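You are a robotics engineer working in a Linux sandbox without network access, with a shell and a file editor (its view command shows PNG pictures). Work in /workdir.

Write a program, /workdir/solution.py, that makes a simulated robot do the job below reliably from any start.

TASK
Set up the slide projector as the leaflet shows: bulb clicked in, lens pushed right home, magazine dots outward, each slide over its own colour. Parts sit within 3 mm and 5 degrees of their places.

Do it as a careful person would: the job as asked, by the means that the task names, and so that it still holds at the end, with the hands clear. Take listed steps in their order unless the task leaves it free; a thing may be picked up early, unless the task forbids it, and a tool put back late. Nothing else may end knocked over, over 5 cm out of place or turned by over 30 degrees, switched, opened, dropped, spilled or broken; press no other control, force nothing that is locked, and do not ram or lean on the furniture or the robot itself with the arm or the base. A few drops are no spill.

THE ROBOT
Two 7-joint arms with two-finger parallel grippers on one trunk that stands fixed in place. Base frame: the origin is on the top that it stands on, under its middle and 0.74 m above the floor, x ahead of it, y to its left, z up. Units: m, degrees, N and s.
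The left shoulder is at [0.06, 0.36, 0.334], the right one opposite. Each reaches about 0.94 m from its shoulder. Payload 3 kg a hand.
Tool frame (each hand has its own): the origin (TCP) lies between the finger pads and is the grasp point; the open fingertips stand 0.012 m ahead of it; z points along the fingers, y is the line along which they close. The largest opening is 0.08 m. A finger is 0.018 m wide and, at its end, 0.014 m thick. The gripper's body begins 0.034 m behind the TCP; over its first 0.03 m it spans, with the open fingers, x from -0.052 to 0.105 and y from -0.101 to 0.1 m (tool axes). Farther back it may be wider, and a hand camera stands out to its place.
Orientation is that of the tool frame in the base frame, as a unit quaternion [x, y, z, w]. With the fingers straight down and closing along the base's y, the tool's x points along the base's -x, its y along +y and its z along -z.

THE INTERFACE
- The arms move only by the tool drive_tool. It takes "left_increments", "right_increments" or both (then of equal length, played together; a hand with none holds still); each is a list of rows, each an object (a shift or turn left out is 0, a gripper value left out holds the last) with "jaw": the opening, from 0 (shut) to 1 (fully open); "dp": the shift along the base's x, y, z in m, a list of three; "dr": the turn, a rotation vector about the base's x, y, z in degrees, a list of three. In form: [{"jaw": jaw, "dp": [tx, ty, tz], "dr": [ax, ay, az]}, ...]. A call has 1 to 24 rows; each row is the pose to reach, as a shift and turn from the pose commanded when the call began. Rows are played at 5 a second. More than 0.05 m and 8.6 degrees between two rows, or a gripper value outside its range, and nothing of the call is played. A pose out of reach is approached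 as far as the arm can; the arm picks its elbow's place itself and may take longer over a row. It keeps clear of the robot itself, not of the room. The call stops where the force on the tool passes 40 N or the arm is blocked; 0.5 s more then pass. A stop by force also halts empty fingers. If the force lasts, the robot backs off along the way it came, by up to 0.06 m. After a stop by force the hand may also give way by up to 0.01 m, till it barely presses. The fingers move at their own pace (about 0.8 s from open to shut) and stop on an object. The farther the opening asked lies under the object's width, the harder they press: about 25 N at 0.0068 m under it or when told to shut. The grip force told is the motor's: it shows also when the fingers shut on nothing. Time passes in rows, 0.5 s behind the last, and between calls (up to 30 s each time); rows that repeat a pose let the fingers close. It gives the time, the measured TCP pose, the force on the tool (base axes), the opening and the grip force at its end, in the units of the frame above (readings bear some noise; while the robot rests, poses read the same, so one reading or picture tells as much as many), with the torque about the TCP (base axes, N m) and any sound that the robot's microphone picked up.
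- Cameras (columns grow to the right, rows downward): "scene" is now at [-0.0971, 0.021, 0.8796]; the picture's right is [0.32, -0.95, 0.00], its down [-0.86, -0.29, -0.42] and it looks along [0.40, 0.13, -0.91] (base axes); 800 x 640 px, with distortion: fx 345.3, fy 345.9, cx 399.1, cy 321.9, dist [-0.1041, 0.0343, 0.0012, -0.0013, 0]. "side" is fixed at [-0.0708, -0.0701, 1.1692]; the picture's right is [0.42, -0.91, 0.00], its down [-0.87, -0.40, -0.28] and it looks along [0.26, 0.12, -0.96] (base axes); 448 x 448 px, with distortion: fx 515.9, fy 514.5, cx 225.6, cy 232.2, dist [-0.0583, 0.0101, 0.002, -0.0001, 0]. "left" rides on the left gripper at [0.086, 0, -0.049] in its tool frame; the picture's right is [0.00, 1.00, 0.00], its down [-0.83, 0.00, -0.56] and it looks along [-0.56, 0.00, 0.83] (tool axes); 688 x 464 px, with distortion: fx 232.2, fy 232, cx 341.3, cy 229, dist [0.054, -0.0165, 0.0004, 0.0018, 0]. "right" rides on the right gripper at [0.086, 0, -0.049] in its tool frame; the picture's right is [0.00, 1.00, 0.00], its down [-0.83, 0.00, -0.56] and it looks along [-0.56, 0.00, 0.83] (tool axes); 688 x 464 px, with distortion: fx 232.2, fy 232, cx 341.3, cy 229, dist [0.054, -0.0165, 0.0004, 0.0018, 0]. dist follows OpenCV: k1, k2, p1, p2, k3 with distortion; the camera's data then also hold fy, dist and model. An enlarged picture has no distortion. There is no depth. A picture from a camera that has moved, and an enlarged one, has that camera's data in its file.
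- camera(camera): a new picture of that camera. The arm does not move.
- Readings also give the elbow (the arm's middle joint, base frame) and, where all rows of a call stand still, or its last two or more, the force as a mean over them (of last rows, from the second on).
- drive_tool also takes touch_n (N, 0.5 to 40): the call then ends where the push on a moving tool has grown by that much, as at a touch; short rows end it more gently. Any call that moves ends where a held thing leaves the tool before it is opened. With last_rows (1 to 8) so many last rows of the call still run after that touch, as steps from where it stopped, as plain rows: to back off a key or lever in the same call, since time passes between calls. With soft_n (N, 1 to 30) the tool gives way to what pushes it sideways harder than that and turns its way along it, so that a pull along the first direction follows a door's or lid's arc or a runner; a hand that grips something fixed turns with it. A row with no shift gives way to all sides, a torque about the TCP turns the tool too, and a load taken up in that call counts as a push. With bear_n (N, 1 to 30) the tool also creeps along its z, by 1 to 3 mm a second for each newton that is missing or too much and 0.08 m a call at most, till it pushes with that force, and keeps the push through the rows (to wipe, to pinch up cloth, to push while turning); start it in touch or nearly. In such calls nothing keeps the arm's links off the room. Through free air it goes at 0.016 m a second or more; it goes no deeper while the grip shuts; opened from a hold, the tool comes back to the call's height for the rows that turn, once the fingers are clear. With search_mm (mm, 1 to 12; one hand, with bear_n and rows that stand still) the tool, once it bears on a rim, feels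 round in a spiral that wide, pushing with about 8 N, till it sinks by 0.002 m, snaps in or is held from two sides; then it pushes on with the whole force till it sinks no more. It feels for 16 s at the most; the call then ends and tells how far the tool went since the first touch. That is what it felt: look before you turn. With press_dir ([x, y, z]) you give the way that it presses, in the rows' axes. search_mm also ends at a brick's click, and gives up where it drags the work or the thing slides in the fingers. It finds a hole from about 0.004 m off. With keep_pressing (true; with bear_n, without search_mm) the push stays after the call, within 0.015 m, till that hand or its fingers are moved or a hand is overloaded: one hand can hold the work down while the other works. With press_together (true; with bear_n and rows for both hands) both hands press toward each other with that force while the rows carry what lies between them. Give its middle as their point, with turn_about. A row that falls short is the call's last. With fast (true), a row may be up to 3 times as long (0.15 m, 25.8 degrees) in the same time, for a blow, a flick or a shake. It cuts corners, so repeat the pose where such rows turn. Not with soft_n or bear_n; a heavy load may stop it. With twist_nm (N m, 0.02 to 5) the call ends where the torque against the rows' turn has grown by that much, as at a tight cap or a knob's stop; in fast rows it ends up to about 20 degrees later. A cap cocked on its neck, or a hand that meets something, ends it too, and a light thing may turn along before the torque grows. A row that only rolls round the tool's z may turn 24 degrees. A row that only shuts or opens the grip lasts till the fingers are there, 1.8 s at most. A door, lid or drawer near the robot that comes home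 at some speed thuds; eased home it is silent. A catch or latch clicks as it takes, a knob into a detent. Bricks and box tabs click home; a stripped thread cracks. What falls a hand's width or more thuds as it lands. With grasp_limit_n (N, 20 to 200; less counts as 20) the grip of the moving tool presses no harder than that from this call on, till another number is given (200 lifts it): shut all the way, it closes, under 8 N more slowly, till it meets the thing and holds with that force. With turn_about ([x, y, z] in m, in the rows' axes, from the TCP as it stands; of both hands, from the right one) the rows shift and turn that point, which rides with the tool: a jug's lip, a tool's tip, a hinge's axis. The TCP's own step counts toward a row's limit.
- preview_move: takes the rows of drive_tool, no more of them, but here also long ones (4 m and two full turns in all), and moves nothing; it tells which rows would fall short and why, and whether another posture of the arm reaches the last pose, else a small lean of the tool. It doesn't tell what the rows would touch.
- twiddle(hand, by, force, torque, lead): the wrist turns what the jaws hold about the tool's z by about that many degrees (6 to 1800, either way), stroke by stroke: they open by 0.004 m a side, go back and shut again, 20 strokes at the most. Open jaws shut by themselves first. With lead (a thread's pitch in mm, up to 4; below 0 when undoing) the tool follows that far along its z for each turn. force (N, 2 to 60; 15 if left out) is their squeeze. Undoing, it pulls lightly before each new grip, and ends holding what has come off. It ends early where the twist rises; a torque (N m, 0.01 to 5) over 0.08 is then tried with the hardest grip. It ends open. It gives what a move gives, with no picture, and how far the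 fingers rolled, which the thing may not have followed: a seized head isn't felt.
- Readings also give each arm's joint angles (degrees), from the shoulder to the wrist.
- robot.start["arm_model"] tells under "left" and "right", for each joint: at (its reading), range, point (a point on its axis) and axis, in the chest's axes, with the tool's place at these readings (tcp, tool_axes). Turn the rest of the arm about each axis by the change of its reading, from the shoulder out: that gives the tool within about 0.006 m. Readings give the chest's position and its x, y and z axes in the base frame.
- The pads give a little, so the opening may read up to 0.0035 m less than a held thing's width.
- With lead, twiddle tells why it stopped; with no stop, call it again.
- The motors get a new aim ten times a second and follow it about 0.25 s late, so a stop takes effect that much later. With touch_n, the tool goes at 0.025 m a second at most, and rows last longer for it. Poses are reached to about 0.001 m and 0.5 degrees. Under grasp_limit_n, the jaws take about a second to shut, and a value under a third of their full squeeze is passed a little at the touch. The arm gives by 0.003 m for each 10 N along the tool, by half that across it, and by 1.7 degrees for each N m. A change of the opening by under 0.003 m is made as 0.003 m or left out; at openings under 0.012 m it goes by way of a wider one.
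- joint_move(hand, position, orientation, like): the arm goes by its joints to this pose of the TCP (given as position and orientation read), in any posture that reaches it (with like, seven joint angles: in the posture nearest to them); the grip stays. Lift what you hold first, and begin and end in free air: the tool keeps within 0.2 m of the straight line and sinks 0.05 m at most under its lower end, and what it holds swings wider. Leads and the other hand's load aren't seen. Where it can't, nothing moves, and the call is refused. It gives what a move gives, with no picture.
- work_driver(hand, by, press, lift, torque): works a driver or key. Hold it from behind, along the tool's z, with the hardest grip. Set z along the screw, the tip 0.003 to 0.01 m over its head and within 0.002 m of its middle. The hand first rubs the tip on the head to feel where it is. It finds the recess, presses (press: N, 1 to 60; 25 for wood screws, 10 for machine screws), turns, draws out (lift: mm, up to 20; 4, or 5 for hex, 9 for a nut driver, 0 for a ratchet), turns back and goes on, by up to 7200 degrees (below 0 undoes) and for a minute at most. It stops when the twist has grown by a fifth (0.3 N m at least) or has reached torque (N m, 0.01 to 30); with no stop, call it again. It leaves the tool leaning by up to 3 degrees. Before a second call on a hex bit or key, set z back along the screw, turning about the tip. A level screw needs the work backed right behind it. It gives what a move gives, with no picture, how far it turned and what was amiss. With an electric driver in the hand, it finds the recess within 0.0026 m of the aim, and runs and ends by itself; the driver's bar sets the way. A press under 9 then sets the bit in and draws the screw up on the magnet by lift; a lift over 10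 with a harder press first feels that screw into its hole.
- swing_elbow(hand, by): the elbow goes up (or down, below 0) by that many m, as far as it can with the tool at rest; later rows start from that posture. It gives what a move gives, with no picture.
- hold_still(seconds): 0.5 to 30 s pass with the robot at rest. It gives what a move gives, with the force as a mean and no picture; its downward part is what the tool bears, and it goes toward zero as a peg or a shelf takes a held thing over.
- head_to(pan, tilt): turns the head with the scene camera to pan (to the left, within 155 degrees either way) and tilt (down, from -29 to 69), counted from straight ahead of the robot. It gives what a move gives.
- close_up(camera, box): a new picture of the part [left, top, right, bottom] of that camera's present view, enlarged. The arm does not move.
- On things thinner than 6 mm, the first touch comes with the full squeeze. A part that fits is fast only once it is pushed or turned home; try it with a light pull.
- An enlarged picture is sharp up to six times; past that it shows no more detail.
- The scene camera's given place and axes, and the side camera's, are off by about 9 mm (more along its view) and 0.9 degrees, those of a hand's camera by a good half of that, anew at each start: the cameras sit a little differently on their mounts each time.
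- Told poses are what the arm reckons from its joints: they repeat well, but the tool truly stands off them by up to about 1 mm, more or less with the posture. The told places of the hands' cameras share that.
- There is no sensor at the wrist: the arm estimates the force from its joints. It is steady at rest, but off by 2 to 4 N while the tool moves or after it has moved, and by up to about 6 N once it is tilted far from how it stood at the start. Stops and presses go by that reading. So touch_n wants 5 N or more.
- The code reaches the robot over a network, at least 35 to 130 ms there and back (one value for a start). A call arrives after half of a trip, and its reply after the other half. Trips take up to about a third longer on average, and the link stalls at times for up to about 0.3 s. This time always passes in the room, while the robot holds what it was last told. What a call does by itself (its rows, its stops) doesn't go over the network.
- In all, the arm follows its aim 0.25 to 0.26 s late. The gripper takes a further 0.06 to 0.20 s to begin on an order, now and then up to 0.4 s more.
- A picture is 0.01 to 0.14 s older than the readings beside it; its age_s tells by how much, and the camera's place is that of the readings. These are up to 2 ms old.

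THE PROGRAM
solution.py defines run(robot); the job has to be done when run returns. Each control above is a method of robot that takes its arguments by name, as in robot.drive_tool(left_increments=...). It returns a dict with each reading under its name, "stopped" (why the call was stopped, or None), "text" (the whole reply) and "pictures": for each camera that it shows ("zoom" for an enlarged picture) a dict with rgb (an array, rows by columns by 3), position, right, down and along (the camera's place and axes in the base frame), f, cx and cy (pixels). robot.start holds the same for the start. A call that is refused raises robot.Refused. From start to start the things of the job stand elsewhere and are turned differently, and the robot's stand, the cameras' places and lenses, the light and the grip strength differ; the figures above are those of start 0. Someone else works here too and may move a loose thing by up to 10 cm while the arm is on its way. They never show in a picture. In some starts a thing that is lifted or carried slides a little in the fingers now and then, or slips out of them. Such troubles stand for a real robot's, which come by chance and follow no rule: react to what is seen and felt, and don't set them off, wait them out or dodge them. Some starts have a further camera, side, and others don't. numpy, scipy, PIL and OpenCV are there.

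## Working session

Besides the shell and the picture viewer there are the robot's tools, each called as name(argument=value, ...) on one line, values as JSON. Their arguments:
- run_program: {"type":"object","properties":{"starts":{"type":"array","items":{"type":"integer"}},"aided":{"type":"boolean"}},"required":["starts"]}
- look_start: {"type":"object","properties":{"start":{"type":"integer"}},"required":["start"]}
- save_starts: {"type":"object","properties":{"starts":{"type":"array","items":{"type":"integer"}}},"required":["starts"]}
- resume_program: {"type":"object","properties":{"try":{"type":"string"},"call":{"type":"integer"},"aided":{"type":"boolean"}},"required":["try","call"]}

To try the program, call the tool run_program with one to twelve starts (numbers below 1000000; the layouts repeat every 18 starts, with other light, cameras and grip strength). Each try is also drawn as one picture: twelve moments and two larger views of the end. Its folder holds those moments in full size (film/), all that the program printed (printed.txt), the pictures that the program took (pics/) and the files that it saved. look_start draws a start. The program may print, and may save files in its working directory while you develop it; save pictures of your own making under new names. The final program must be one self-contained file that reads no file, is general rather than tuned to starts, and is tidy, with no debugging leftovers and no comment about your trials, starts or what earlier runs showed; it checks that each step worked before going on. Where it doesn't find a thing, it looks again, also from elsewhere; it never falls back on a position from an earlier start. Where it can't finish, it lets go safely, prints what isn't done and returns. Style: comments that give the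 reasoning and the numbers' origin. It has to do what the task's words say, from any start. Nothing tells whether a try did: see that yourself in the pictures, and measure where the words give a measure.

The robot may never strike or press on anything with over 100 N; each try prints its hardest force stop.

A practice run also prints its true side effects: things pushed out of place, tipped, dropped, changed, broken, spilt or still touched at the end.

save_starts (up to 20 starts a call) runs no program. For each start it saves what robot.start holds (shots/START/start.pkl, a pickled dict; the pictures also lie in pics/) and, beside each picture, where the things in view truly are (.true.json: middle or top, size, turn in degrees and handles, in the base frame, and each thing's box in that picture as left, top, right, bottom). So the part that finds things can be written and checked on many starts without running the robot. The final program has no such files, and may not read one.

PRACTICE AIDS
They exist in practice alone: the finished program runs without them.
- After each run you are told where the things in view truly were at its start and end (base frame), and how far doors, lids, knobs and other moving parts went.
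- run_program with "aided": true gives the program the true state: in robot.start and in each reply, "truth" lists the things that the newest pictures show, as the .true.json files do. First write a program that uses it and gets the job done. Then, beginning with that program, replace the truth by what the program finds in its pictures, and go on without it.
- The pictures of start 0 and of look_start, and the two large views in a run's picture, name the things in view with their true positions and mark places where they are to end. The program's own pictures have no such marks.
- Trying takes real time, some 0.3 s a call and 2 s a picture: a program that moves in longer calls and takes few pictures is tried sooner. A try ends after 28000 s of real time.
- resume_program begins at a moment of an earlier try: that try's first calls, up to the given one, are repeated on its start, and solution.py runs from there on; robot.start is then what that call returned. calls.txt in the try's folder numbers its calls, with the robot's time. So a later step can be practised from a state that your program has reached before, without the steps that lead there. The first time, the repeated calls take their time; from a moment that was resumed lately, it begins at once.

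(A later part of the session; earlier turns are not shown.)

```bash
cd /workdir && cat src/head.py src/kin.py src/room.py src/parts.py
```

```text
import itertools
import re
from collections import namedtuple

import cv2
import numpy as np
from scipy import ndimage
from scipy.spatial import ConvexHull
from scipy.spatial.transform import Rotation

CHANCE = np.random.default_rng(0)  # for searches that are to go another way when they are repeated


# ---------------------------------------------------------------- small geometry
SIGNS = np.array(list(itertools.product((-1, 1), repeat=3)))  # the corners of a cube
SAME = np.eye(4)


def unit(v):
    v = np.asarray(v, float)
    return v / np.linalg.norm(v, axis=-1, keepdims=True)


def pose(p=(0, 0, 0), rot=None):
    """A 4 x 4 pose from a place and a rotation matrix."""
    T = np.eye(4)
    T[:3, 3] = p
    if rot is not None:
        T[:3, :3] = rot
    return T


def turn(axis, degrees):
    """A pose that only turns about x, y or z."""
    return pose(rot=Rotation.from_euler(axis, degrees, degrees=True).as_matrix())


def shift(x=0.0, y=0.0, z=0.0):
    return pose((x, y, z))


def twist(v):
    """The pose for a shift v[:3] and a rotation vector v[3:] (radians)."""
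    return pose(v[:3], Rotation.from_rotvec(v[3:]).as_matrix())


def inv(T):
    return pose(-T[:3, :3].T @ T[:3, 3], T[:3, :3].T)


def squared(T):
    """The pose with its axes set at true right angles again; rounding errors would grow otherwise."""
    return pose(T[:3, 3], Rotation.from_matrix(T[:3, :3]).as_matrix())


def apply(T, points):
    return np.asarray(points) @ T[:3, :3].T + T[:3, 3]


def apart(A, B):
    """Distance (m) and angle (degrees) between two poses."""
    return (np.linalg.norm(A[:3, 3] - B[:3, 3]),
            np.degrees(Rotation.from_matrix(A[:3, :3].T @ B[:3, :3]).magnitude()))


def between(A, B, s):
    """The pose at the share s of the straight way from A to B."""
    v = Rotation.from_matrix(B[:3, :3] @ A[:3, :3].T).as_rotvec()
    return pose(A[:3, 3] + s * (B[:3, 3] - A[:3, 3]), Rotation.from_rotvec(s * v).as_matrix() @ A[:3, :3])


def yaw_of(T):
    return np.degrees(np.arctan2(T[1, 0], T[0, 0]))


# ---------------------------------------------------------------- the arms' kinematics
# Link table (a, d, alpha in degrees; Craig's convention), as the axes of arm_model give it.
LINKS = [(0, 0.334, 0), (0, 0, -90), (0, 0.316, 90), (0.0825, 0, 90), (-0.0825, 0.384, -90), (0, 0, 90),
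         (0.088, 0, 90)]
TOOL_LENGTH = 0.207  # from the sixth axis to the TCP, along the seventh
ANGLE_ZERO = np.array([0, 0, 0, 0, 0, 180, 0.0])
ANGLE_SIGN = {"right": np.array([1, 1, 1, -1, 1, -1, 1.0]), "left": np.array([-1, 1, -1, -1, -1, -1, -1.0])}
LOW = np.array([-164, -99, -164, 6, -164, -33, -209.0])
HIGH = np.array([164, 99, 164, 174, 164, 179, 119.0])
FOOT = {"left": np.array([0.06, 0.36, 0.0]), "right": np.array([0.06, -0.36, 0.0])}
OTHER = {"left": "right", "right": "left"}
FLANGE = shift(z=TOOL_LENGTH) @ turn("z", 180)


def link_frames(hand, angles):
    """Frames of the seven links and of the tool, (n, 8, 4, 4), for n rows of joint readings."""
    q = np.radians(np.atleast_2d(angles) * ANGLE_SIGN[hand] + ANGLE_ZERO)
    out = np.zeros((len(q), 8, 4, 4))
    T = pose(FOOT[hand])
    for i, (a, d, alpha) in enumerate(LINKS):
        c, s = np.cos(q[:, i]), np.sin(q[:, i])
        ca, sa = np.cos(np.radians(alpha)), np.sin(np.radians(alpha))
        A = np.zeros((len(q), 4, 4))
        A[:, 0, 0], A[:, 0, 1], A[:, 0, 3] = c, -s, a
        A[:, 1, 0], A[:, 1, 1], A[:, 1, 2], A[:, 1, 3] = s * ca, c * ca, -sa, -sa * d
        A[:, 2, 0], A[:, 2, 1], A[:, 2, 2], A[:, 2, 3] = s * sa, c * sa, ca, ca * d
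        A[:, 3, 3] = 1
        T = out[:, i] = T @ A
    out[:, 7] = T @ FLANGE
    return out


def tool_pose(hand, angles):
    return link_frames(hand, angles)[0, 7]


def postures(hand, T, step=4.0):
    """All joint readings that put the tool at T, in closed form for a grid of the last joint's angle."""
    a7 = np.arange(LOW[6] + 1, HIGH[6], step)
    q7 = np.radians(a7 * ANGLE_SIGN[hand][6])
    F7 = T @ inv(FLANGE)
    z7 = F7[:3, 2]
    x6 = np.outer(np.cos(q7), F7[:3, 0]) - np.outer(np.sin(q7), F7[:3, 1])
    y6 = -z7
    z6 = np.cross(x6, y6)
    w = F7[:3, 3] - LINKS[6][0] * x6 - FOOT[hand] - [0, 0, LINKS[0][1]]  # shoulder to wrist
    upper, fore, offset = LINKS[2][1], LINKS[4][1], LINKS[3][0]
    l1, l2 = np.hypot(upper, offset), np.hypot(fore, offset)
    reach = np.linalg.norm(w, axis=1)
    with np.errstate(invalid="ignore", divide="ignore"):
        inner = np.arccos((l1 ** 2 + l2 ** 2 - reach ** 2) / (2 * l1 * l2))
        q4 = inner - np.pi - np.arctan2(offset, upper) - np.arctan2(offset, fore)
        # The wrist seen from the shoulder, in the fourth link's plane: along its x and along the forearm.
        wx = -offset + offset * np.cos(q4) + upper * np.sin(q4)
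        wy = fore - offset * np.sin(q4) + upper * np.cos(q4)
        u, v = (w * x6).sum(1), w @ y6
        phase, swing = np.arctan2(u, v), np.arccos(wy / np.hypot(u, v))
        found = []
        for branch in (1, -1):
            q6 = (phase + branch * swing + np.pi / 2) % (2 * np.pi) - np.pi / 2
            z5 = np.sin(q6)[:, None] * x6 + np.cos(q6)[:, None] * y6
            x5 = np.cos(q6)[:, None] * x6 - np.sin(q6)[:, None] * y6
            x4 = (w - wy[:, None] * z5) / wx[:, None]
            z4 = np.cross(x4, z5)
            q5 = np.arctan2(-(x5 * z4).sum(1), (x5 * x4).sum(1))
            x3 = np.cos(q4)[:, None] * x4 - np.sin(q4)[:, None] * z5
            z3 = np.sin(q4)[:, None] * x4 + np.cos(q4)[:, None] * z5
            for side in (1, -1):
                q2 = side * np.arccos(np.clip(z3[:, 2], -1, 1))
                q1 = np.arctan2(side * z3[:, 1], side * z3[:, 0])
                z2 = np.stack([-np.sin(q1), np.cos(q1), 0 * q1], 1)
                q3 = np.arctan2((x3 * z2).sum(1), (x3 * np.cross(z2, z3)).sum(1))
                q = np.degrees(np.stack([q1, q2, q3, q4, q5, q6, q7], 1))
                found.append((q - ANGLE_ZERO) * ANGLE_SIGN[hand])
        found = np.vstack(found)
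        return found[((found > LOW) & (found < HIGH)).all(1)]


def follow(hand, angles, T):
    """Where the least joint motion takes each posture when the tool goes to T; NaN where it doesn't get there."""
    angles = np.array(angles, float, ndmin=2)
    for _ in range(7):
        F = link_frames(hand, angles)
        axes, tool = F[:, :7, :3, 2] * ANGLE_SIGN[hand][:, None], F[:, 7]
        J = np.concatenate([np.cross(axes, tool[:, None, :3, 3] - F[:, :7, :3, 3]), axes], -1)
        error = np.hstack([T[:3, 3] - tool[:, :3, 3],
                           Rotation.from_matrix(T[:3, :3] @ tool[:, :3, :3].transpose(0, 2, 1)).as_rotvec()])
        step = J @ np.linalg.solve(J.transpose(0, 2, 1) @ J + 1e-5 * np.eye(6), error[..., None])
        angles += np.clip(np.degrees(step[..., 0]), -20, 20)
    angles[np.abs(error).max(1) > 0.001] = np.nan
    return angles


# ---------------------------------------------------------------- what may collide
def box(x0, x1, y0, y1, z0, z1):
    """A box from its limits in mm, as (pose, half sizes in m)."""
    low, high = np.array([x0, y0, z0]) / 1000, np.array([x1, y1, z1]) / 1000
    return pose((low + high) / 2), np.abs(high - low) / 2


def placed(T, boxes):
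    return [(T @ B, half) for B, half in boxes]


def stacked(boxes):
    return np.array([B for B, _ in boxes]), np.array([half for _, half in boxes])


def chain(*balls):
    """Balls (x, y, z, radius in mm) strung 35 mm apart at most along the given ones."""
    balls = np.array(balls, float)
    out = [balls[:1]]
    for a, b in zip(balls, balls[1:]):
        n = int(np.ceil(np.linalg.norm(b[:3] - a[:3]) / 35))
        out.append(a + np.arange(1, n + 1)[:, None] / n * (b - a))
    return np.vstack(out) / 1000


# The arm's hull, link by link in the frames of link_frames, measured in pictures of the arm.
LINK_BALLS = [chain((0, 0, -170, 58), (0, -25, -85, 60), (0, -72, 0, 60), (0, -5, 0, 58)),
              chain((0, 0, 72, 60), (0, -85, 25, 60), (0, -170, 0, 58)),
              chain((0, 0, -115, 58), (10, 10, -60, 60), (82, 55, 0, 58), (82, 0, 0, 56)),
              chain((0, 0, 55, 58), (-72, 60, 10, 60), (-82, 110, 0, 58)),
              chain((0, 0, -245, 58), (0, 12, -195, 58), (0, 72, -130, 36), (0, 88, -60, 36), (0, 76, 0, 54)),
              chain((0, 0, 5, 54), (88, 28, 0, 54), (88, -15, 0, 48)),
              chain((0, 0, 72, 47))]
BALLS = np.vstack(LINK_BALLS)
BALL_LINK = np.concatenate([np.full(len(b), i) for i, b in enumerate(LINK_BALLS)])
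# What stands still of the robot: the arms' feet, and the head's pole with its plate.
FRAME_BALLS = np.vstack([chain((0, 0, 0, 72), (0, 0, 50, 66), (0, 0, 141, 56)) + np.append(foot, 0) for foot in FOOT.values()]
                        + [chain((0, 0, 15, 58)), chain((-12, 0, 100, 28), (-150, 0, 950, 34))])
FOOT_BOXES = [box(-154, 0, -66, 66, 0, 14), box(-130, 10, -64, 64, 0, 75), box(-110, 0, -48, 48, 0, 110)] + [
    part for side in (1, -1) for part in placed(turn("z", side * 11), [box(-125, 20, 0, side * 93.5, 0, 14),
                                                                        box(0, 32, 0, side * 82, 0, 14)])]
FRAME_BOXES = [part for foot in FOOT.values() for part in placed(pose(foot), FOOT_BOXES)] + [box(-130, 72, -30, 30, 40, 105)]
# The arms' own control keeps a hand, but not its fingers, out of a column about each foot, as preview_move tells.
# The hand's body and rear block have to stay 12 mm farther out than its camera. The columns are set 5 mm too
# slim here, since narrow ways are avoided anyway and the control itself is asked before each approach.
KEEP_OUT = np.vstack([chain((65, 354, 30, 82), (65, 354, 190, 82)), chain((65, -360, 30, 88), (65, -360, 190, 88))])
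# Body, rear block, camera, its bracket and the wrist's handle, in the tool frame.
HAND_BOXES = [box(-22, 22, -102, 102, -112, -34), box(-53, -22, -46, 46, -86, -44), box(72, 106, -15, 15, -82, -41),
              box(22, 80, -8, 8, -102, -64), box(-30, 30, -95, 95, -148, -112)]


def room_boxes(near, far):
    """The room about a table with these corners: the wall 55 mm behind it, and the neighbours' tables and things."""
    return [box(far[0] * 1000 + 45, 2000, -2000, 2000, -500, 2000), box(-1000, 1000, far[1] * 1000 + 250, 2000, -500, 220),
            box(-1000, 1000, near[1] * 1000 - 250, -2000, -500, 220)]


def hand_boxes(width):
    """The hand with its fingers at this opening (m); a finger's shank bends outward behind the pad."""
    w = width * 500
    return HAND_BOXES + [box(-x, x, s * (w + y0), s * (w + y1), z0, z1) for s in (1, -1) for x, y0, y1, z0, z1
                         in ((9, 0, 14.4, -6, 12), (9.5, 8, 21, -15, -6), (10.5, 10, 27, -34, -15))]


def arm_balls(frames):
    """Centres of the hull's balls, (n, balls, 3)."""
    F = frames[:, BALL_LINK]
    return np.einsum("nbij,bj->nbi", F[..., :3, :3], BALLS[:, :3]) + F[..., :3, 3]


def ball_gap(centres, radii, others):
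    """Least gap between moving balls (n, b, 3) and balls (x, y, z, r), which are fixed or move too."""
    others = np.broadcast_to(others, (len(centres),) + others.shape[-2:])
    d2 = ((centres ** 2).sum(-1)[:, :, None] + (others[..., :3] ** 2).sum(-1)[:, None]
          - 2 * centres @ others[..., :3].transpose(0, 2, 1))
    return (np.sqrt(np.maximum(d2, 0)) - radii[:, None] - others[:, None, :, 3]).min((1, 2))


def ball_box_gap(centres, radii, frames, halves):
    """Least gap between balls (n or 1, b, 3) and boxes (n or 1, k, 4, 4)."""
    local = (centres[:, None] - frames[:, :, None, :3, 3]) @ frames[:, :, :3, :3]
    out = np.abs(local) - halves[:, None]
    depth = np.minimum(np.maximum(np.maximum(out[..., 0], out[..., 1]), out[..., 2]), 0)
    out = np.maximum(out, 0)
    return (np.sqrt(np.einsum("nkbi,nkbi->nkb", out, out)) + depth - radii).min((1, 2))


def box_gap(moving, moving_halves, fixed, fixed_halves, enough=0.06):
    """Least gap between moving boxes (n, k, 4, 4) and fixed ones, by separating axes, told up to `enough`."""
    offset = np.einsum("mji,nkmj->nkmi", fixed[:, :3, :3], moving[:, :, None, :3, 3] - fixed[:, :3, 3])
    rough = (np.linalg.norm(np.maximum(np.abs(offset) - fixed_halves, 0), axis=-1)
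             - np.linalg.norm(moving_halves, axis=1)[:, None])
    n, k, m = np.nonzero(rough < enough)
    gap = np.full(len(moving), enough)
    if len(n):
        t, a, b = offset[n, k, m], fixed_halves[m], moving_halves[k]
        C = fixed[m, :3, :3].transpose(0, 2, 1) @ moving[n, k, :3, :3]
        A = np.abs(C)
        best = np.maximum((np.abs(t) - a - np.einsum("pij,pj->pi", A, b)).max(1),
                          (np.abs(np.einsum("pi,pij->pj", t, C)) - b - np.einsum("pi,pij->pj", a, A)).max(1))
        i1, i2 = [1, 2, 0], [2, 0, 1]
        across = (np.abs(t[:, i2, None] * C[:, i1] - t[:, i1, None] * C[:, i2])
                  - a[:, i1, None] * A[:, i2] - a[:, i2, None] * A[:, i1]
                  - b[:, None, i1] * A[:, :, i2] - b[:, None, i2] * A[:, :, i1])
        length = np.sqrt(np.maximum(1 - C ** 2, 1e-9))
        best = np.maximum(best, np.where(length > 0.1, across / length, -1).max((1, 2)))
        np.minimum.at(gap, n, best)
    return gap


def corners(boxes):
    """The eight corners of each box, in one list."""
    return np.vstack([apply(T, SIGNS * half) for T, half in boxes])


class Space:
    """The room, the robot's frame and the resting arm, as one moving arm meets them."""

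    def __init__(self, hand, boxes, other_angles, other_boxes):
        self.hand = hand
        self.room = stacked(FRAME_BOXES + list(boxes))
        frames = link_frames(OTHER[hand], other_angles)
        self.fixed = np.vstack([FRAME_BALLS, np.column_stack([arm_balls(frames)[0], BALLS[:, 3]])])
        self.other_tool = stacked(placed(frames[0, 7], other_boxes))

    def tool_gaps(self, tools, hull):
        """For the hand's boxes at tool poses (n, 4, 4): the gaps to the room's things, to the robot's stand and to the table."""
        boxes, halves = stacked(hull)
        boxes = tools[:, None] @ boxes
        low = (boxes[..., 2, 3] - (np.abs(boxes[..., 2, :3]) * halves).sum(-1)).min(1)
        stand = ball_box_gap(FRAME_BALLS[None, :, :3], FRAME_BALLS[:, 3], boxes, halves)
        for some, more in ((np.s_[:2], 0.012), (np.s_[2:len(HAND_BOXES)], 0)):
            stand = np.minimum(stand, ball_box_gap(KEEP_OUT[None, :, :3], KEEP_OUT[:, 3] + more, boxes[:, some], halves[some]))
        return np.array([box_gap(boxes, halves, *self.room), stand, low])

    def link_gaps(self, angles, hull):
        """Gap of the links to the room, and of the arm and hand to the robot's two arms."""
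        frames = link_frames(self.hand, angles)
        centres, radii = arm_balls(frames), BALLS[:, 3]
        boxes, halves = stacked(hull)
        boxes = frames[:, 7, None] @ boxes
        far, inner, fore = BALL_LINK >= 2, BALL_LINK <= 3, BALL_LINK == 4
        outer = np.arange(len(BALLS)) >= np.argmax(fore) + 3  # the forearm's root always lies near the upper arm
        room = np.minimum(ball_box_gap(centres[:, far], radii[far], self.room[0][None], self.room[1]),
< truncated lines 313-326 >
...    """For each posture, the gaps of each kind. That to the robot's arms comes last."""
        room, robot = self.link_gaps(angles, hull)
        tools = link_frames(self.hand, angles)[:, 7]
        boxes, halves = stacked(hull)
        fence = np.minimum(tools[:, 0, 3] + 0.12, 0.78 - tools[:, 2, 3])  # behind the table and up by the head, nothing has been seen
        return np.array([room, fence, *self.tool_gaps(tools, hull),
                         np.minimum(robot, box_gap(tools[:, None] @ boxes, halves, *self.other_tool))])

    def best_posture(self, ways, hull, near=None, limit=np.inf):
        """The cheapest of several ways for the tool, and the posture to begin it in: (cost, index, angles).

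        A way is (cost, tool poses). A posture costs for its twist, for joints near their limits and for narrow
        gaps, all along the way. The index is None if no way costs less than the limit.
        """
        found = []
        for index, (cost, poses) in enumerate(ways):
            start = postures(self.hand, poses[-1]) if cost < limit else []
            if not len(start):
                continue
            line = [start[np.argsort(strain(start))[:40:2]]]
            for T in poses[-2::-1]:
                ahead = follow(self.hand, line[-1], T)
                line = [q[np.isfinite(ahead[:, 0])] for q in line + [ahead]]
                if not len(line[0]):
                    break
            line = np.stack(line[::-1], 1)
            costs = cost + strain(line).max(1) + (np.abs(np.diff(line, axis=1)).max((1, 2), initial=0) / 50) ** 2
            if near is not None:
                costs += np.abs(line[:, 0] - near).max(1) / 150
            found += [(c, index, q) for c, q in zip(costs, line) if c < limit]
        found.sort(key=lambda entry: entry[0])
        best = (limit, None, None)
        for first in range(0, min(len(found), 240), 12):
            batch = [entry for entry in found[first:first + 12] if entry[0] < best[0]]
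            if not batch:
                break
            gaps = np.array(self.link_gaps(np.vstack([line[[0, -1]] for _, _, line in batch]), hull))
            for (cost, index, line), (room, robot) in zip(batch, gaps.reshape(2, -1, 2).min(2).T):
                cost += narrowness(room, 0.012, 0.05) + narrowness(robot, 0.013, 0.045)
                if cost < best[0]:
                    best = (cost, index, line[0])
        return best

    def route(self, start, goal, hull):
        """Corners of a way in joint space that keeps clear (less so only near an end that isn't), or None."""
        ends = np.array([start, goal])
        end_gaps = self.gaps(ends, hull)

        def free(a, b):
            line = a + np.linspace(0, 1, int(np.abs(b - a).max() / 3) + 2)[:, None] * (b - a)
            # From each end's own gap of each kind, the demand grows by half a millimetre for each degree travelled.
            away = np.abs(line[:, None] - ends).max(-1) * 0.0005
            need = np.minimum((end_gaps[:, None] - 0.002 + away).min(-1), [[0.03]] * 5 + [[0.02]])
            return all((self.gaps(line[i], hull) >= need[:, i]).all() for i in (np.s_[::-5], np.s_[:]))

        def shortened(way):
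            kept, i = [], 0
            while i < len(way) - 1:
                i = next(j for j in range(len(way) - 1, i, -1) if j == i + 1 or free(way[i], way[j]))
                kept.append(way[i])
            return kept

        if free(start, goal):
            return [goal]
        # Grow a tree from each end. Their first branches go straight up, which mostly does it.
        trees = [([start], [-1]), ([goal], [-1])]
        for nodes, parents in trees:
            for _ in range(3):
                above = follow(self.hand, nodes[-1], shift(z=0.06) @ tool_pose(self.hand, nodes[-1]))[0]
                if ((above > LOW + 3) & (above < HIGH - 3)).all() and free(nodes[-1], above):
                    parents.append(len(nodes) - 1)
                    nodes.append(above)
        pairs = sorted(itertools.product(range(len(trees[0][0])), range(len(trees[1][0]))), key=sum)[1:]
        for attempt in range(800):
            if not pairs:
                side = attempt % 2
                (nodes, parents), (far_nodes, _) = trees[side], trees[1 - side]
                centre = start + CHANCE.random() * (goal - start)
                aim = centre + CHANCE.random() * (EASY - centre) + CHANCE.normal(size=7) * (15 + attempt * 0.1)
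                aim = np.clip(aim, LOW + 6, HIGH - 6)
                i = int(np.argmin(np.linalg.norm(np.array(nodes) - aim, axis=1)))
                new = nodes[i] + (aim - nodes[i]) * min(1, CHANCE.uniform(15, 60) / np.abs(aim - nodes[i]).max())
                if not free(nodes[i], new):
                    continue
                nodes.append(new)
                parents.append(i)
                j = int(np.argmin(np.linalg.norm(np.array(far_nodes) - new, axis=1)))
                pairs = [(j, len(nodes) - 1) if side else (len(nodes) - 1, j)]
            pair = pairs.pop(0)
            if free(trees[0][0][pair[0]], trees[1][0][pair[1]]):
                halves = []
                for (nodes, parents), i in zip(trees, pair):
                    halves.append([nodes[i]])
                    while parents[i] >= 0:
                        i = parents[i]
                        halves[-1].append(nodes[i])
                return shortened(halves[0][::-1] + halves[1])
        return None


EASY = np.array([0, -15, 0, 125, 0, 70, -45.0])  # elbow up, wrist straight, the last joint in mid range


def strain(angles):
    """What a posture costs: its twist from the easy one, and joints within 25 degrees of a limit."""
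    margin = np.minimum(angles - LOW, HIGH - angles) - [0, 15, 0, 4, 0, 0, 0]  # it won't fold back tighter than this
    cost = (((angles - EASY) / [110, 120, 70, 200, 70, 150, 300]) ** 2 + (np.maximum(25 - margin, 0) / 13) ** 2).sum(-1)
    return np.where(margin.min(-1) < 3, np.inf, cost)


def narrowness(gap, least, ample):
    """What a gap costs: nothing if it is ample, 3 if it is the least that will do."""
    return np.inf if gap < least else 3 * (max(ample - gap, 0) / (ample - least)) ** 2


# ---------------------------------------------------------------- the parts
# All sizes are in mm. They were measured by fitting these edge models to enlarged pictures.
X, Y, Z = np.eye(3)
O = np.zeros(3)
DARK, WARM, COOL = (-1, 0, 0), (0, 1, 0), (0, -1, 0)  # tones, against the wood


def fingers_shape(width):
    """The fingers' clearest lines as the hand's own camera sees them, in the tool frame."""
    s = Shape(0.7)
    for side in (1, -1):
        for a, b in (((9, 9.3, -5), (9, 9.3, 7)), ((9, 14.26, -5), (9, 14.15, 7)), ((9, 1.5, 9.5), (9, 12.5, 9.5)),
                     ((-9, 1.5, -5.4), (-9, 6.5, -5.4)), ((8, 7.96, -6), (-8, 7.96, -6)),
                     ((9.2, 16.08, -7), (9.2, 24.5, -20)), ((9.2, 8.58, -7), (9.2, 15.4, -18)),
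                     ((-9.2, 8.6, -7), (-9.2, 14.5, -18))):
            s.line(*((np.array([a, b]) + Y * width * 500) * [1, side, 1]), X, X)
    return s


def feet_shape():
    """The outline of the arms' foot plates on the table, as the head's camera sees it."""
    outline = [(72, 0), (69, 20), (60.5, 37.5), (48, 52.5), (34.5, 62.5), (24, 69.5), (15, 83), (9, 90), (3, 94), (-5, 94),
               (-135, 68), (-146, 51), (-152, 33), (-154.5, 15), (-154.5, -15), (-152, -33), (-146, -51), (-135, -70)]
    s = Shape(3.0)
    for foot in FOOT.values():
        points = [foot * 1000 + [x, -y * np.sign(foot[1]), 0] for x, y in outline]
            s.line(a, b, Z, Z)
    return s


AXIS_Y, AXIS_Z = 42, 84  # the projector's optical axis, in its frame: x toward the lens, z up from the table
SOCKET_X, CONDENSER_X, FILTER_X, TRAY_Y = -93, -54, -18, -54
PITCH = 22  # of the magazine's slots and dots
WINDOW = (17.3, 11.5)  # half the width and height of a slide's picture


def projector_shape():
    s = Shape()
    s.block(-125, 125, -95, 95, -10, 50, 6)
    s.block(-113, 3, AXIS_Y - 36, AXIS_Y + 36, 47, 58.2, 2.5)
    s.block(-113, 3, AXIS_Y - 36, AXIS_Y + 36, 50, 51, outline=True)
    socket = np.array([SOCKET_X, AXIS_Y, 0])
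    s.drum(socket, "z", 13, 58, 70, hides=False)
    s.drum(socket, "z", 13, 58, 66.5, rims=(False, False), flanks=False)
    s.ring(socket, "z", 8.2, 70, (0, 1), (-1, 1))
    for side in (1, -1):
        for x, half in ((CONDENSER_X, 8.4), (FILTER_X, 5.9)):
            back = [(30.5, 58), (30.5, 83.8), (28.6, 83.8), (26.4, 80.4), (26.4, 58)]
            s.bar([(AXIS_Y + side * y, z) for y, z in back], x - half, x + half, "yzx")
            for way in (1, -1):
                cheek = [(0, 58), (0, 83.8), (0.8, 83.8), (3, 80.4), (3, 58)]
                s.bar([(x + way * (half - d), z) for d, z in cheek], AXIS_Y + side * 20.2, AXIS_Y + side * 26.4, "xzy")
        wall = [(0, 50), (0, 59), (2.2, 59), (4.1, 56.6), (4.1, 50)]
        s.bar([(side * (64 - d), z) for d, z in wall], TRAY_Y - 34.2, TRAY_Y + 34.2, "xzy")
        s.bar([(TRAY_Y + side * (34.2 - d), z) for d, z in wall], -60, 60, "yzx", ends=False)
    s.block(14, 36, AXIS_Y - 34, AXIS_Y + 34, 45, 118, 3)
    s.block(13.7, 15, AXIS_Y - 17, AXIS_Y + 17, 72, 96)
    barrel = np.array([0, AXIS_Y, AXIS_Z])
    s.drum(barrel, "x", 24.5, 36, 78, rims=(False, True), hides=False)
    s.drum(barrel, "x", 24.5, 36, 73.5, rims=(False, False), flanks=False)
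    s.ring(barrel, "x", 20.5, 78, (0, 1), (-1, 1))
    s.ring(barrel, "x", 18.5, 76, (-1, 1), (-1, 0))
    # Only what shows whether or not the parts are in.
    s.paint("enamel", 75, 117, -87, 5, 50, 50)
    s.paint("enamel", -117, -75, -87, -5, 50, 50)
    s.paint("enamel", 10, 117, 87, 87, 50, 50)
    for way in (1, -1):
        s.paint("not enamel", way * 150, way * 150, -80, 0, 25, 25)
        s.paint("not enamel", 10, 110, way * 120, way * 120, 25, 25)
    return s


PROJECTOR_BOXES = ([box(-125, 125, -95, 95, 0, 50), box(-113, 3, 6, 78, 50, 58), box(-106, -80, 29, 55, 58, 70),
                    box(14, 36, 8, 76, 50, 118), box(36, 78, 17.5, 66.5, 50, 100), box(36, 78, 26, 58, 100, 108.5),
                    box(-64, 64, -88.2, -84, 50, 59), box(-64, 64, -24, -19.8, 50, 59),
                    box(-64, -60, -84, -24, 50, 59), box(60, 64, -84, -24, 50, 59)]
                   + [box(x - half, x + half, AXIS_Y + side * 20, AXIS_Y + side * 30.5, 58, 84)
                      for x, half in ((CONDENSER_X, 8.4), (FILTER_X, 5.9)) for side in (1, -1)])


def bulb_shape():
    """Along z: base, flange, glass, cap."""
    s = Shape(1.0)
    s.drum(O, "z", 7.8, -27.6, -17.6, rims=(True, False))
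    s.ring(O, "z", 6.9, -28.5, (0, -1), (1, -1))
    s.drum(O, "z", 12.2, -17.6, -12.6)
    s.drum(O, "z", 13.9, -8, 20, rims=(False, False), tone=COOL)
    s.ring(O, "z", 13.9, 18.2, (1, 0), (1, 0))
    s.ring(O, "z", 7, 20, (1, 0), (0, 1), 6.8, tone=np.add(COOL, DARK))
    s.paint("brass", -3, 3, -3, 3, -25, -18)
    s.paint("black", -4, 4, -4, 4, 24, 24)
    s.paint("glass", -7, 7, -7, 7, -2, 10)
    return s


def lens_shape():
    """Along z: the tube, then the ribbed ring with the glass in its end."""
    s = Shape(1.5)
    s.drum(O, "z", 18, -34.5, 4)
    s.ring(O, "z", 16.5, -36, (0, -1), (1, -1))
    s.drum(O, "z", 22.8, 4, 34.8)
    s.ring(O, "z", 17.8, 35.8, (0, 1), (0, 1))
    s.paint("black", -13, 13, -13, 13, 14, 28)
    s.paint("steel", -8, 8, -8, 8, -28, -12)
    for way in (1, -1):
        s.paint("not black", 0, 0, way * 42, way * 42, 10, 30)
        s.paint("not steel", 0, 0, way * 35, way * 35, -30, -10)
    return s


def plate_shape(colour, thickness, side, rounding, glass=0.0):
    """A square frame, x across it."""
    s = Shape(1.0)
    s.paint(colour, 0, 0, -22, 22, side / 2 - 1.5, side / 2 - 1.5)
    s.paint("not " + colour, 0, 0, -22, 22, side / 2 + 8, side / 2 + 8)
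    for way in (1, -1):
        s.paint(colour, 0, 0, way * (side / 2 - 2), way * (side / 2 - 2), 20 if colour == "grey" else 4, 20)
        s.paint("not " + colour, way * (thickness / 2 + 5), way * (thickness / 2 + 5), -18, 18, side / 2 + 3, side / 2 + 3)
    s.block(-thickness / 2, thickness / 2, -side / 2, side / 2, -side / 2, side / 2, rounding)
    # Seen edge-on, only its corners tell where it lies in its plane, so they get many points.
    for y, z in SIGNS[:4, 1:]:
        corner = (y * Y + z * Z) * (side / 2 - 0.3 * rounding)
        s.edge(corner + np.linspace(-1, 1, 12)[:, None] * (thickness / 2 - rounding) * X, X, y * Y, z * Z)
    for way in (1, -1):
        if glass:
            s.ring(O, "x", glass, way * thickness / 2, (0, way), (0, way))
        else:
            window = [(way * thickness / 2, y * WINDOW[0], z * WINDOW[1]) for y, z in ((1, 1), (1, -1), (-1, -1), (-1, 1), (1, 1))]
            for a, b in zip(window, window[1:]):
                s.line(a, b, way * X, way * X, printed=True)
    return s


def cover_shape():
    s = Shape()
    s.block(-62, 62, -40, 40, 0, 78)
    s.block(-25, 25, -7, 7, 73, 96, 2.5)
    s.paint("black", -18, 18, -3, 3, 91, 91)
    for way in (1, -1):
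        s.paint("enamel", way * 42, way * 56, -34, 34, 78, 78)
        s.paint("enamel", -56, 56, way * 34, way * 34, 78, 78)
    return s


def magazine_shape():
    """The dots are on its -y side."""
    s = Shape()
    for k in range(-2, 4):
        back, front = max((k - 1) * PITCH + 2, -59), min(k * PITCH - 2, 59)
        top = ([(back, 26), (back + 2, 28)] if k > -2 else [(back, 28)]) + (
            [(front - 2, 28), (front, 26)] if k < 3 else [(front, 28)])
        s.bar([(back, 0)] + top + [(front, 0)], -26.2, 26.2, "xzy", ends=False)
    for side in (1, -1):
        s.bar([(side * y, z) for y, z in ((29, 0), (29, 28), (27.6, 28), (26.2, 26.2), (26.2, 0))], -59, 59, "yzx")
    s.paint("black", -54, 54, -24, 24, 26, 26)
    for way in (1, -1):
        s.paint("not black", -54, 54, way * 45, way * 45, 14, 14)
        s.paint("not black", way * 75, way * 75, -24, 24, 14, 14)
    return s


def block_shape():
    """The wooden block with a hole for the bulb."""
    s = Shape(2.0)
    s.block(-30, 30, -30, 30, 0, 19)
    s.ring(O, "z", 8.5, 19, (0, 1), (0, 1))
    s.paint("hole", -3, 3, -3, 3, 19, 19)
    for way in (1, -1):
        s.paint("pine", way * 24, way * 24, -24, 24, 19, 19)
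        s.paint("pine", -12, 12, way * 24, way * 24, 19, 19)
    return s


def leaflet_shape():
    """A card folded to a roof, the printed side toward -y."""
    s = Shape(6.0)
    s.bar([(-96.5, 0), (52, 265), (96.5, 0)], -210, 210, "yzx")
    for z in (10, 50, 90):
        y = -96.5 + z * 148.5 / 265
        s.paint("white", -195, 195, y, y, z, z)
        s.paint("not wood", -195, 195, y, y, z, z)
    # The wall behind may be as pale as the card, so only the table serves to tell where it ends.
    s.paint("wood", -195, 195, -115, -115, 0, 0)
    s.paint("wood", -230, -230, -90, -70, 0, 0)
    s.paint("wood", 230, 230, -90, -70, 0, 0)
    return s
```

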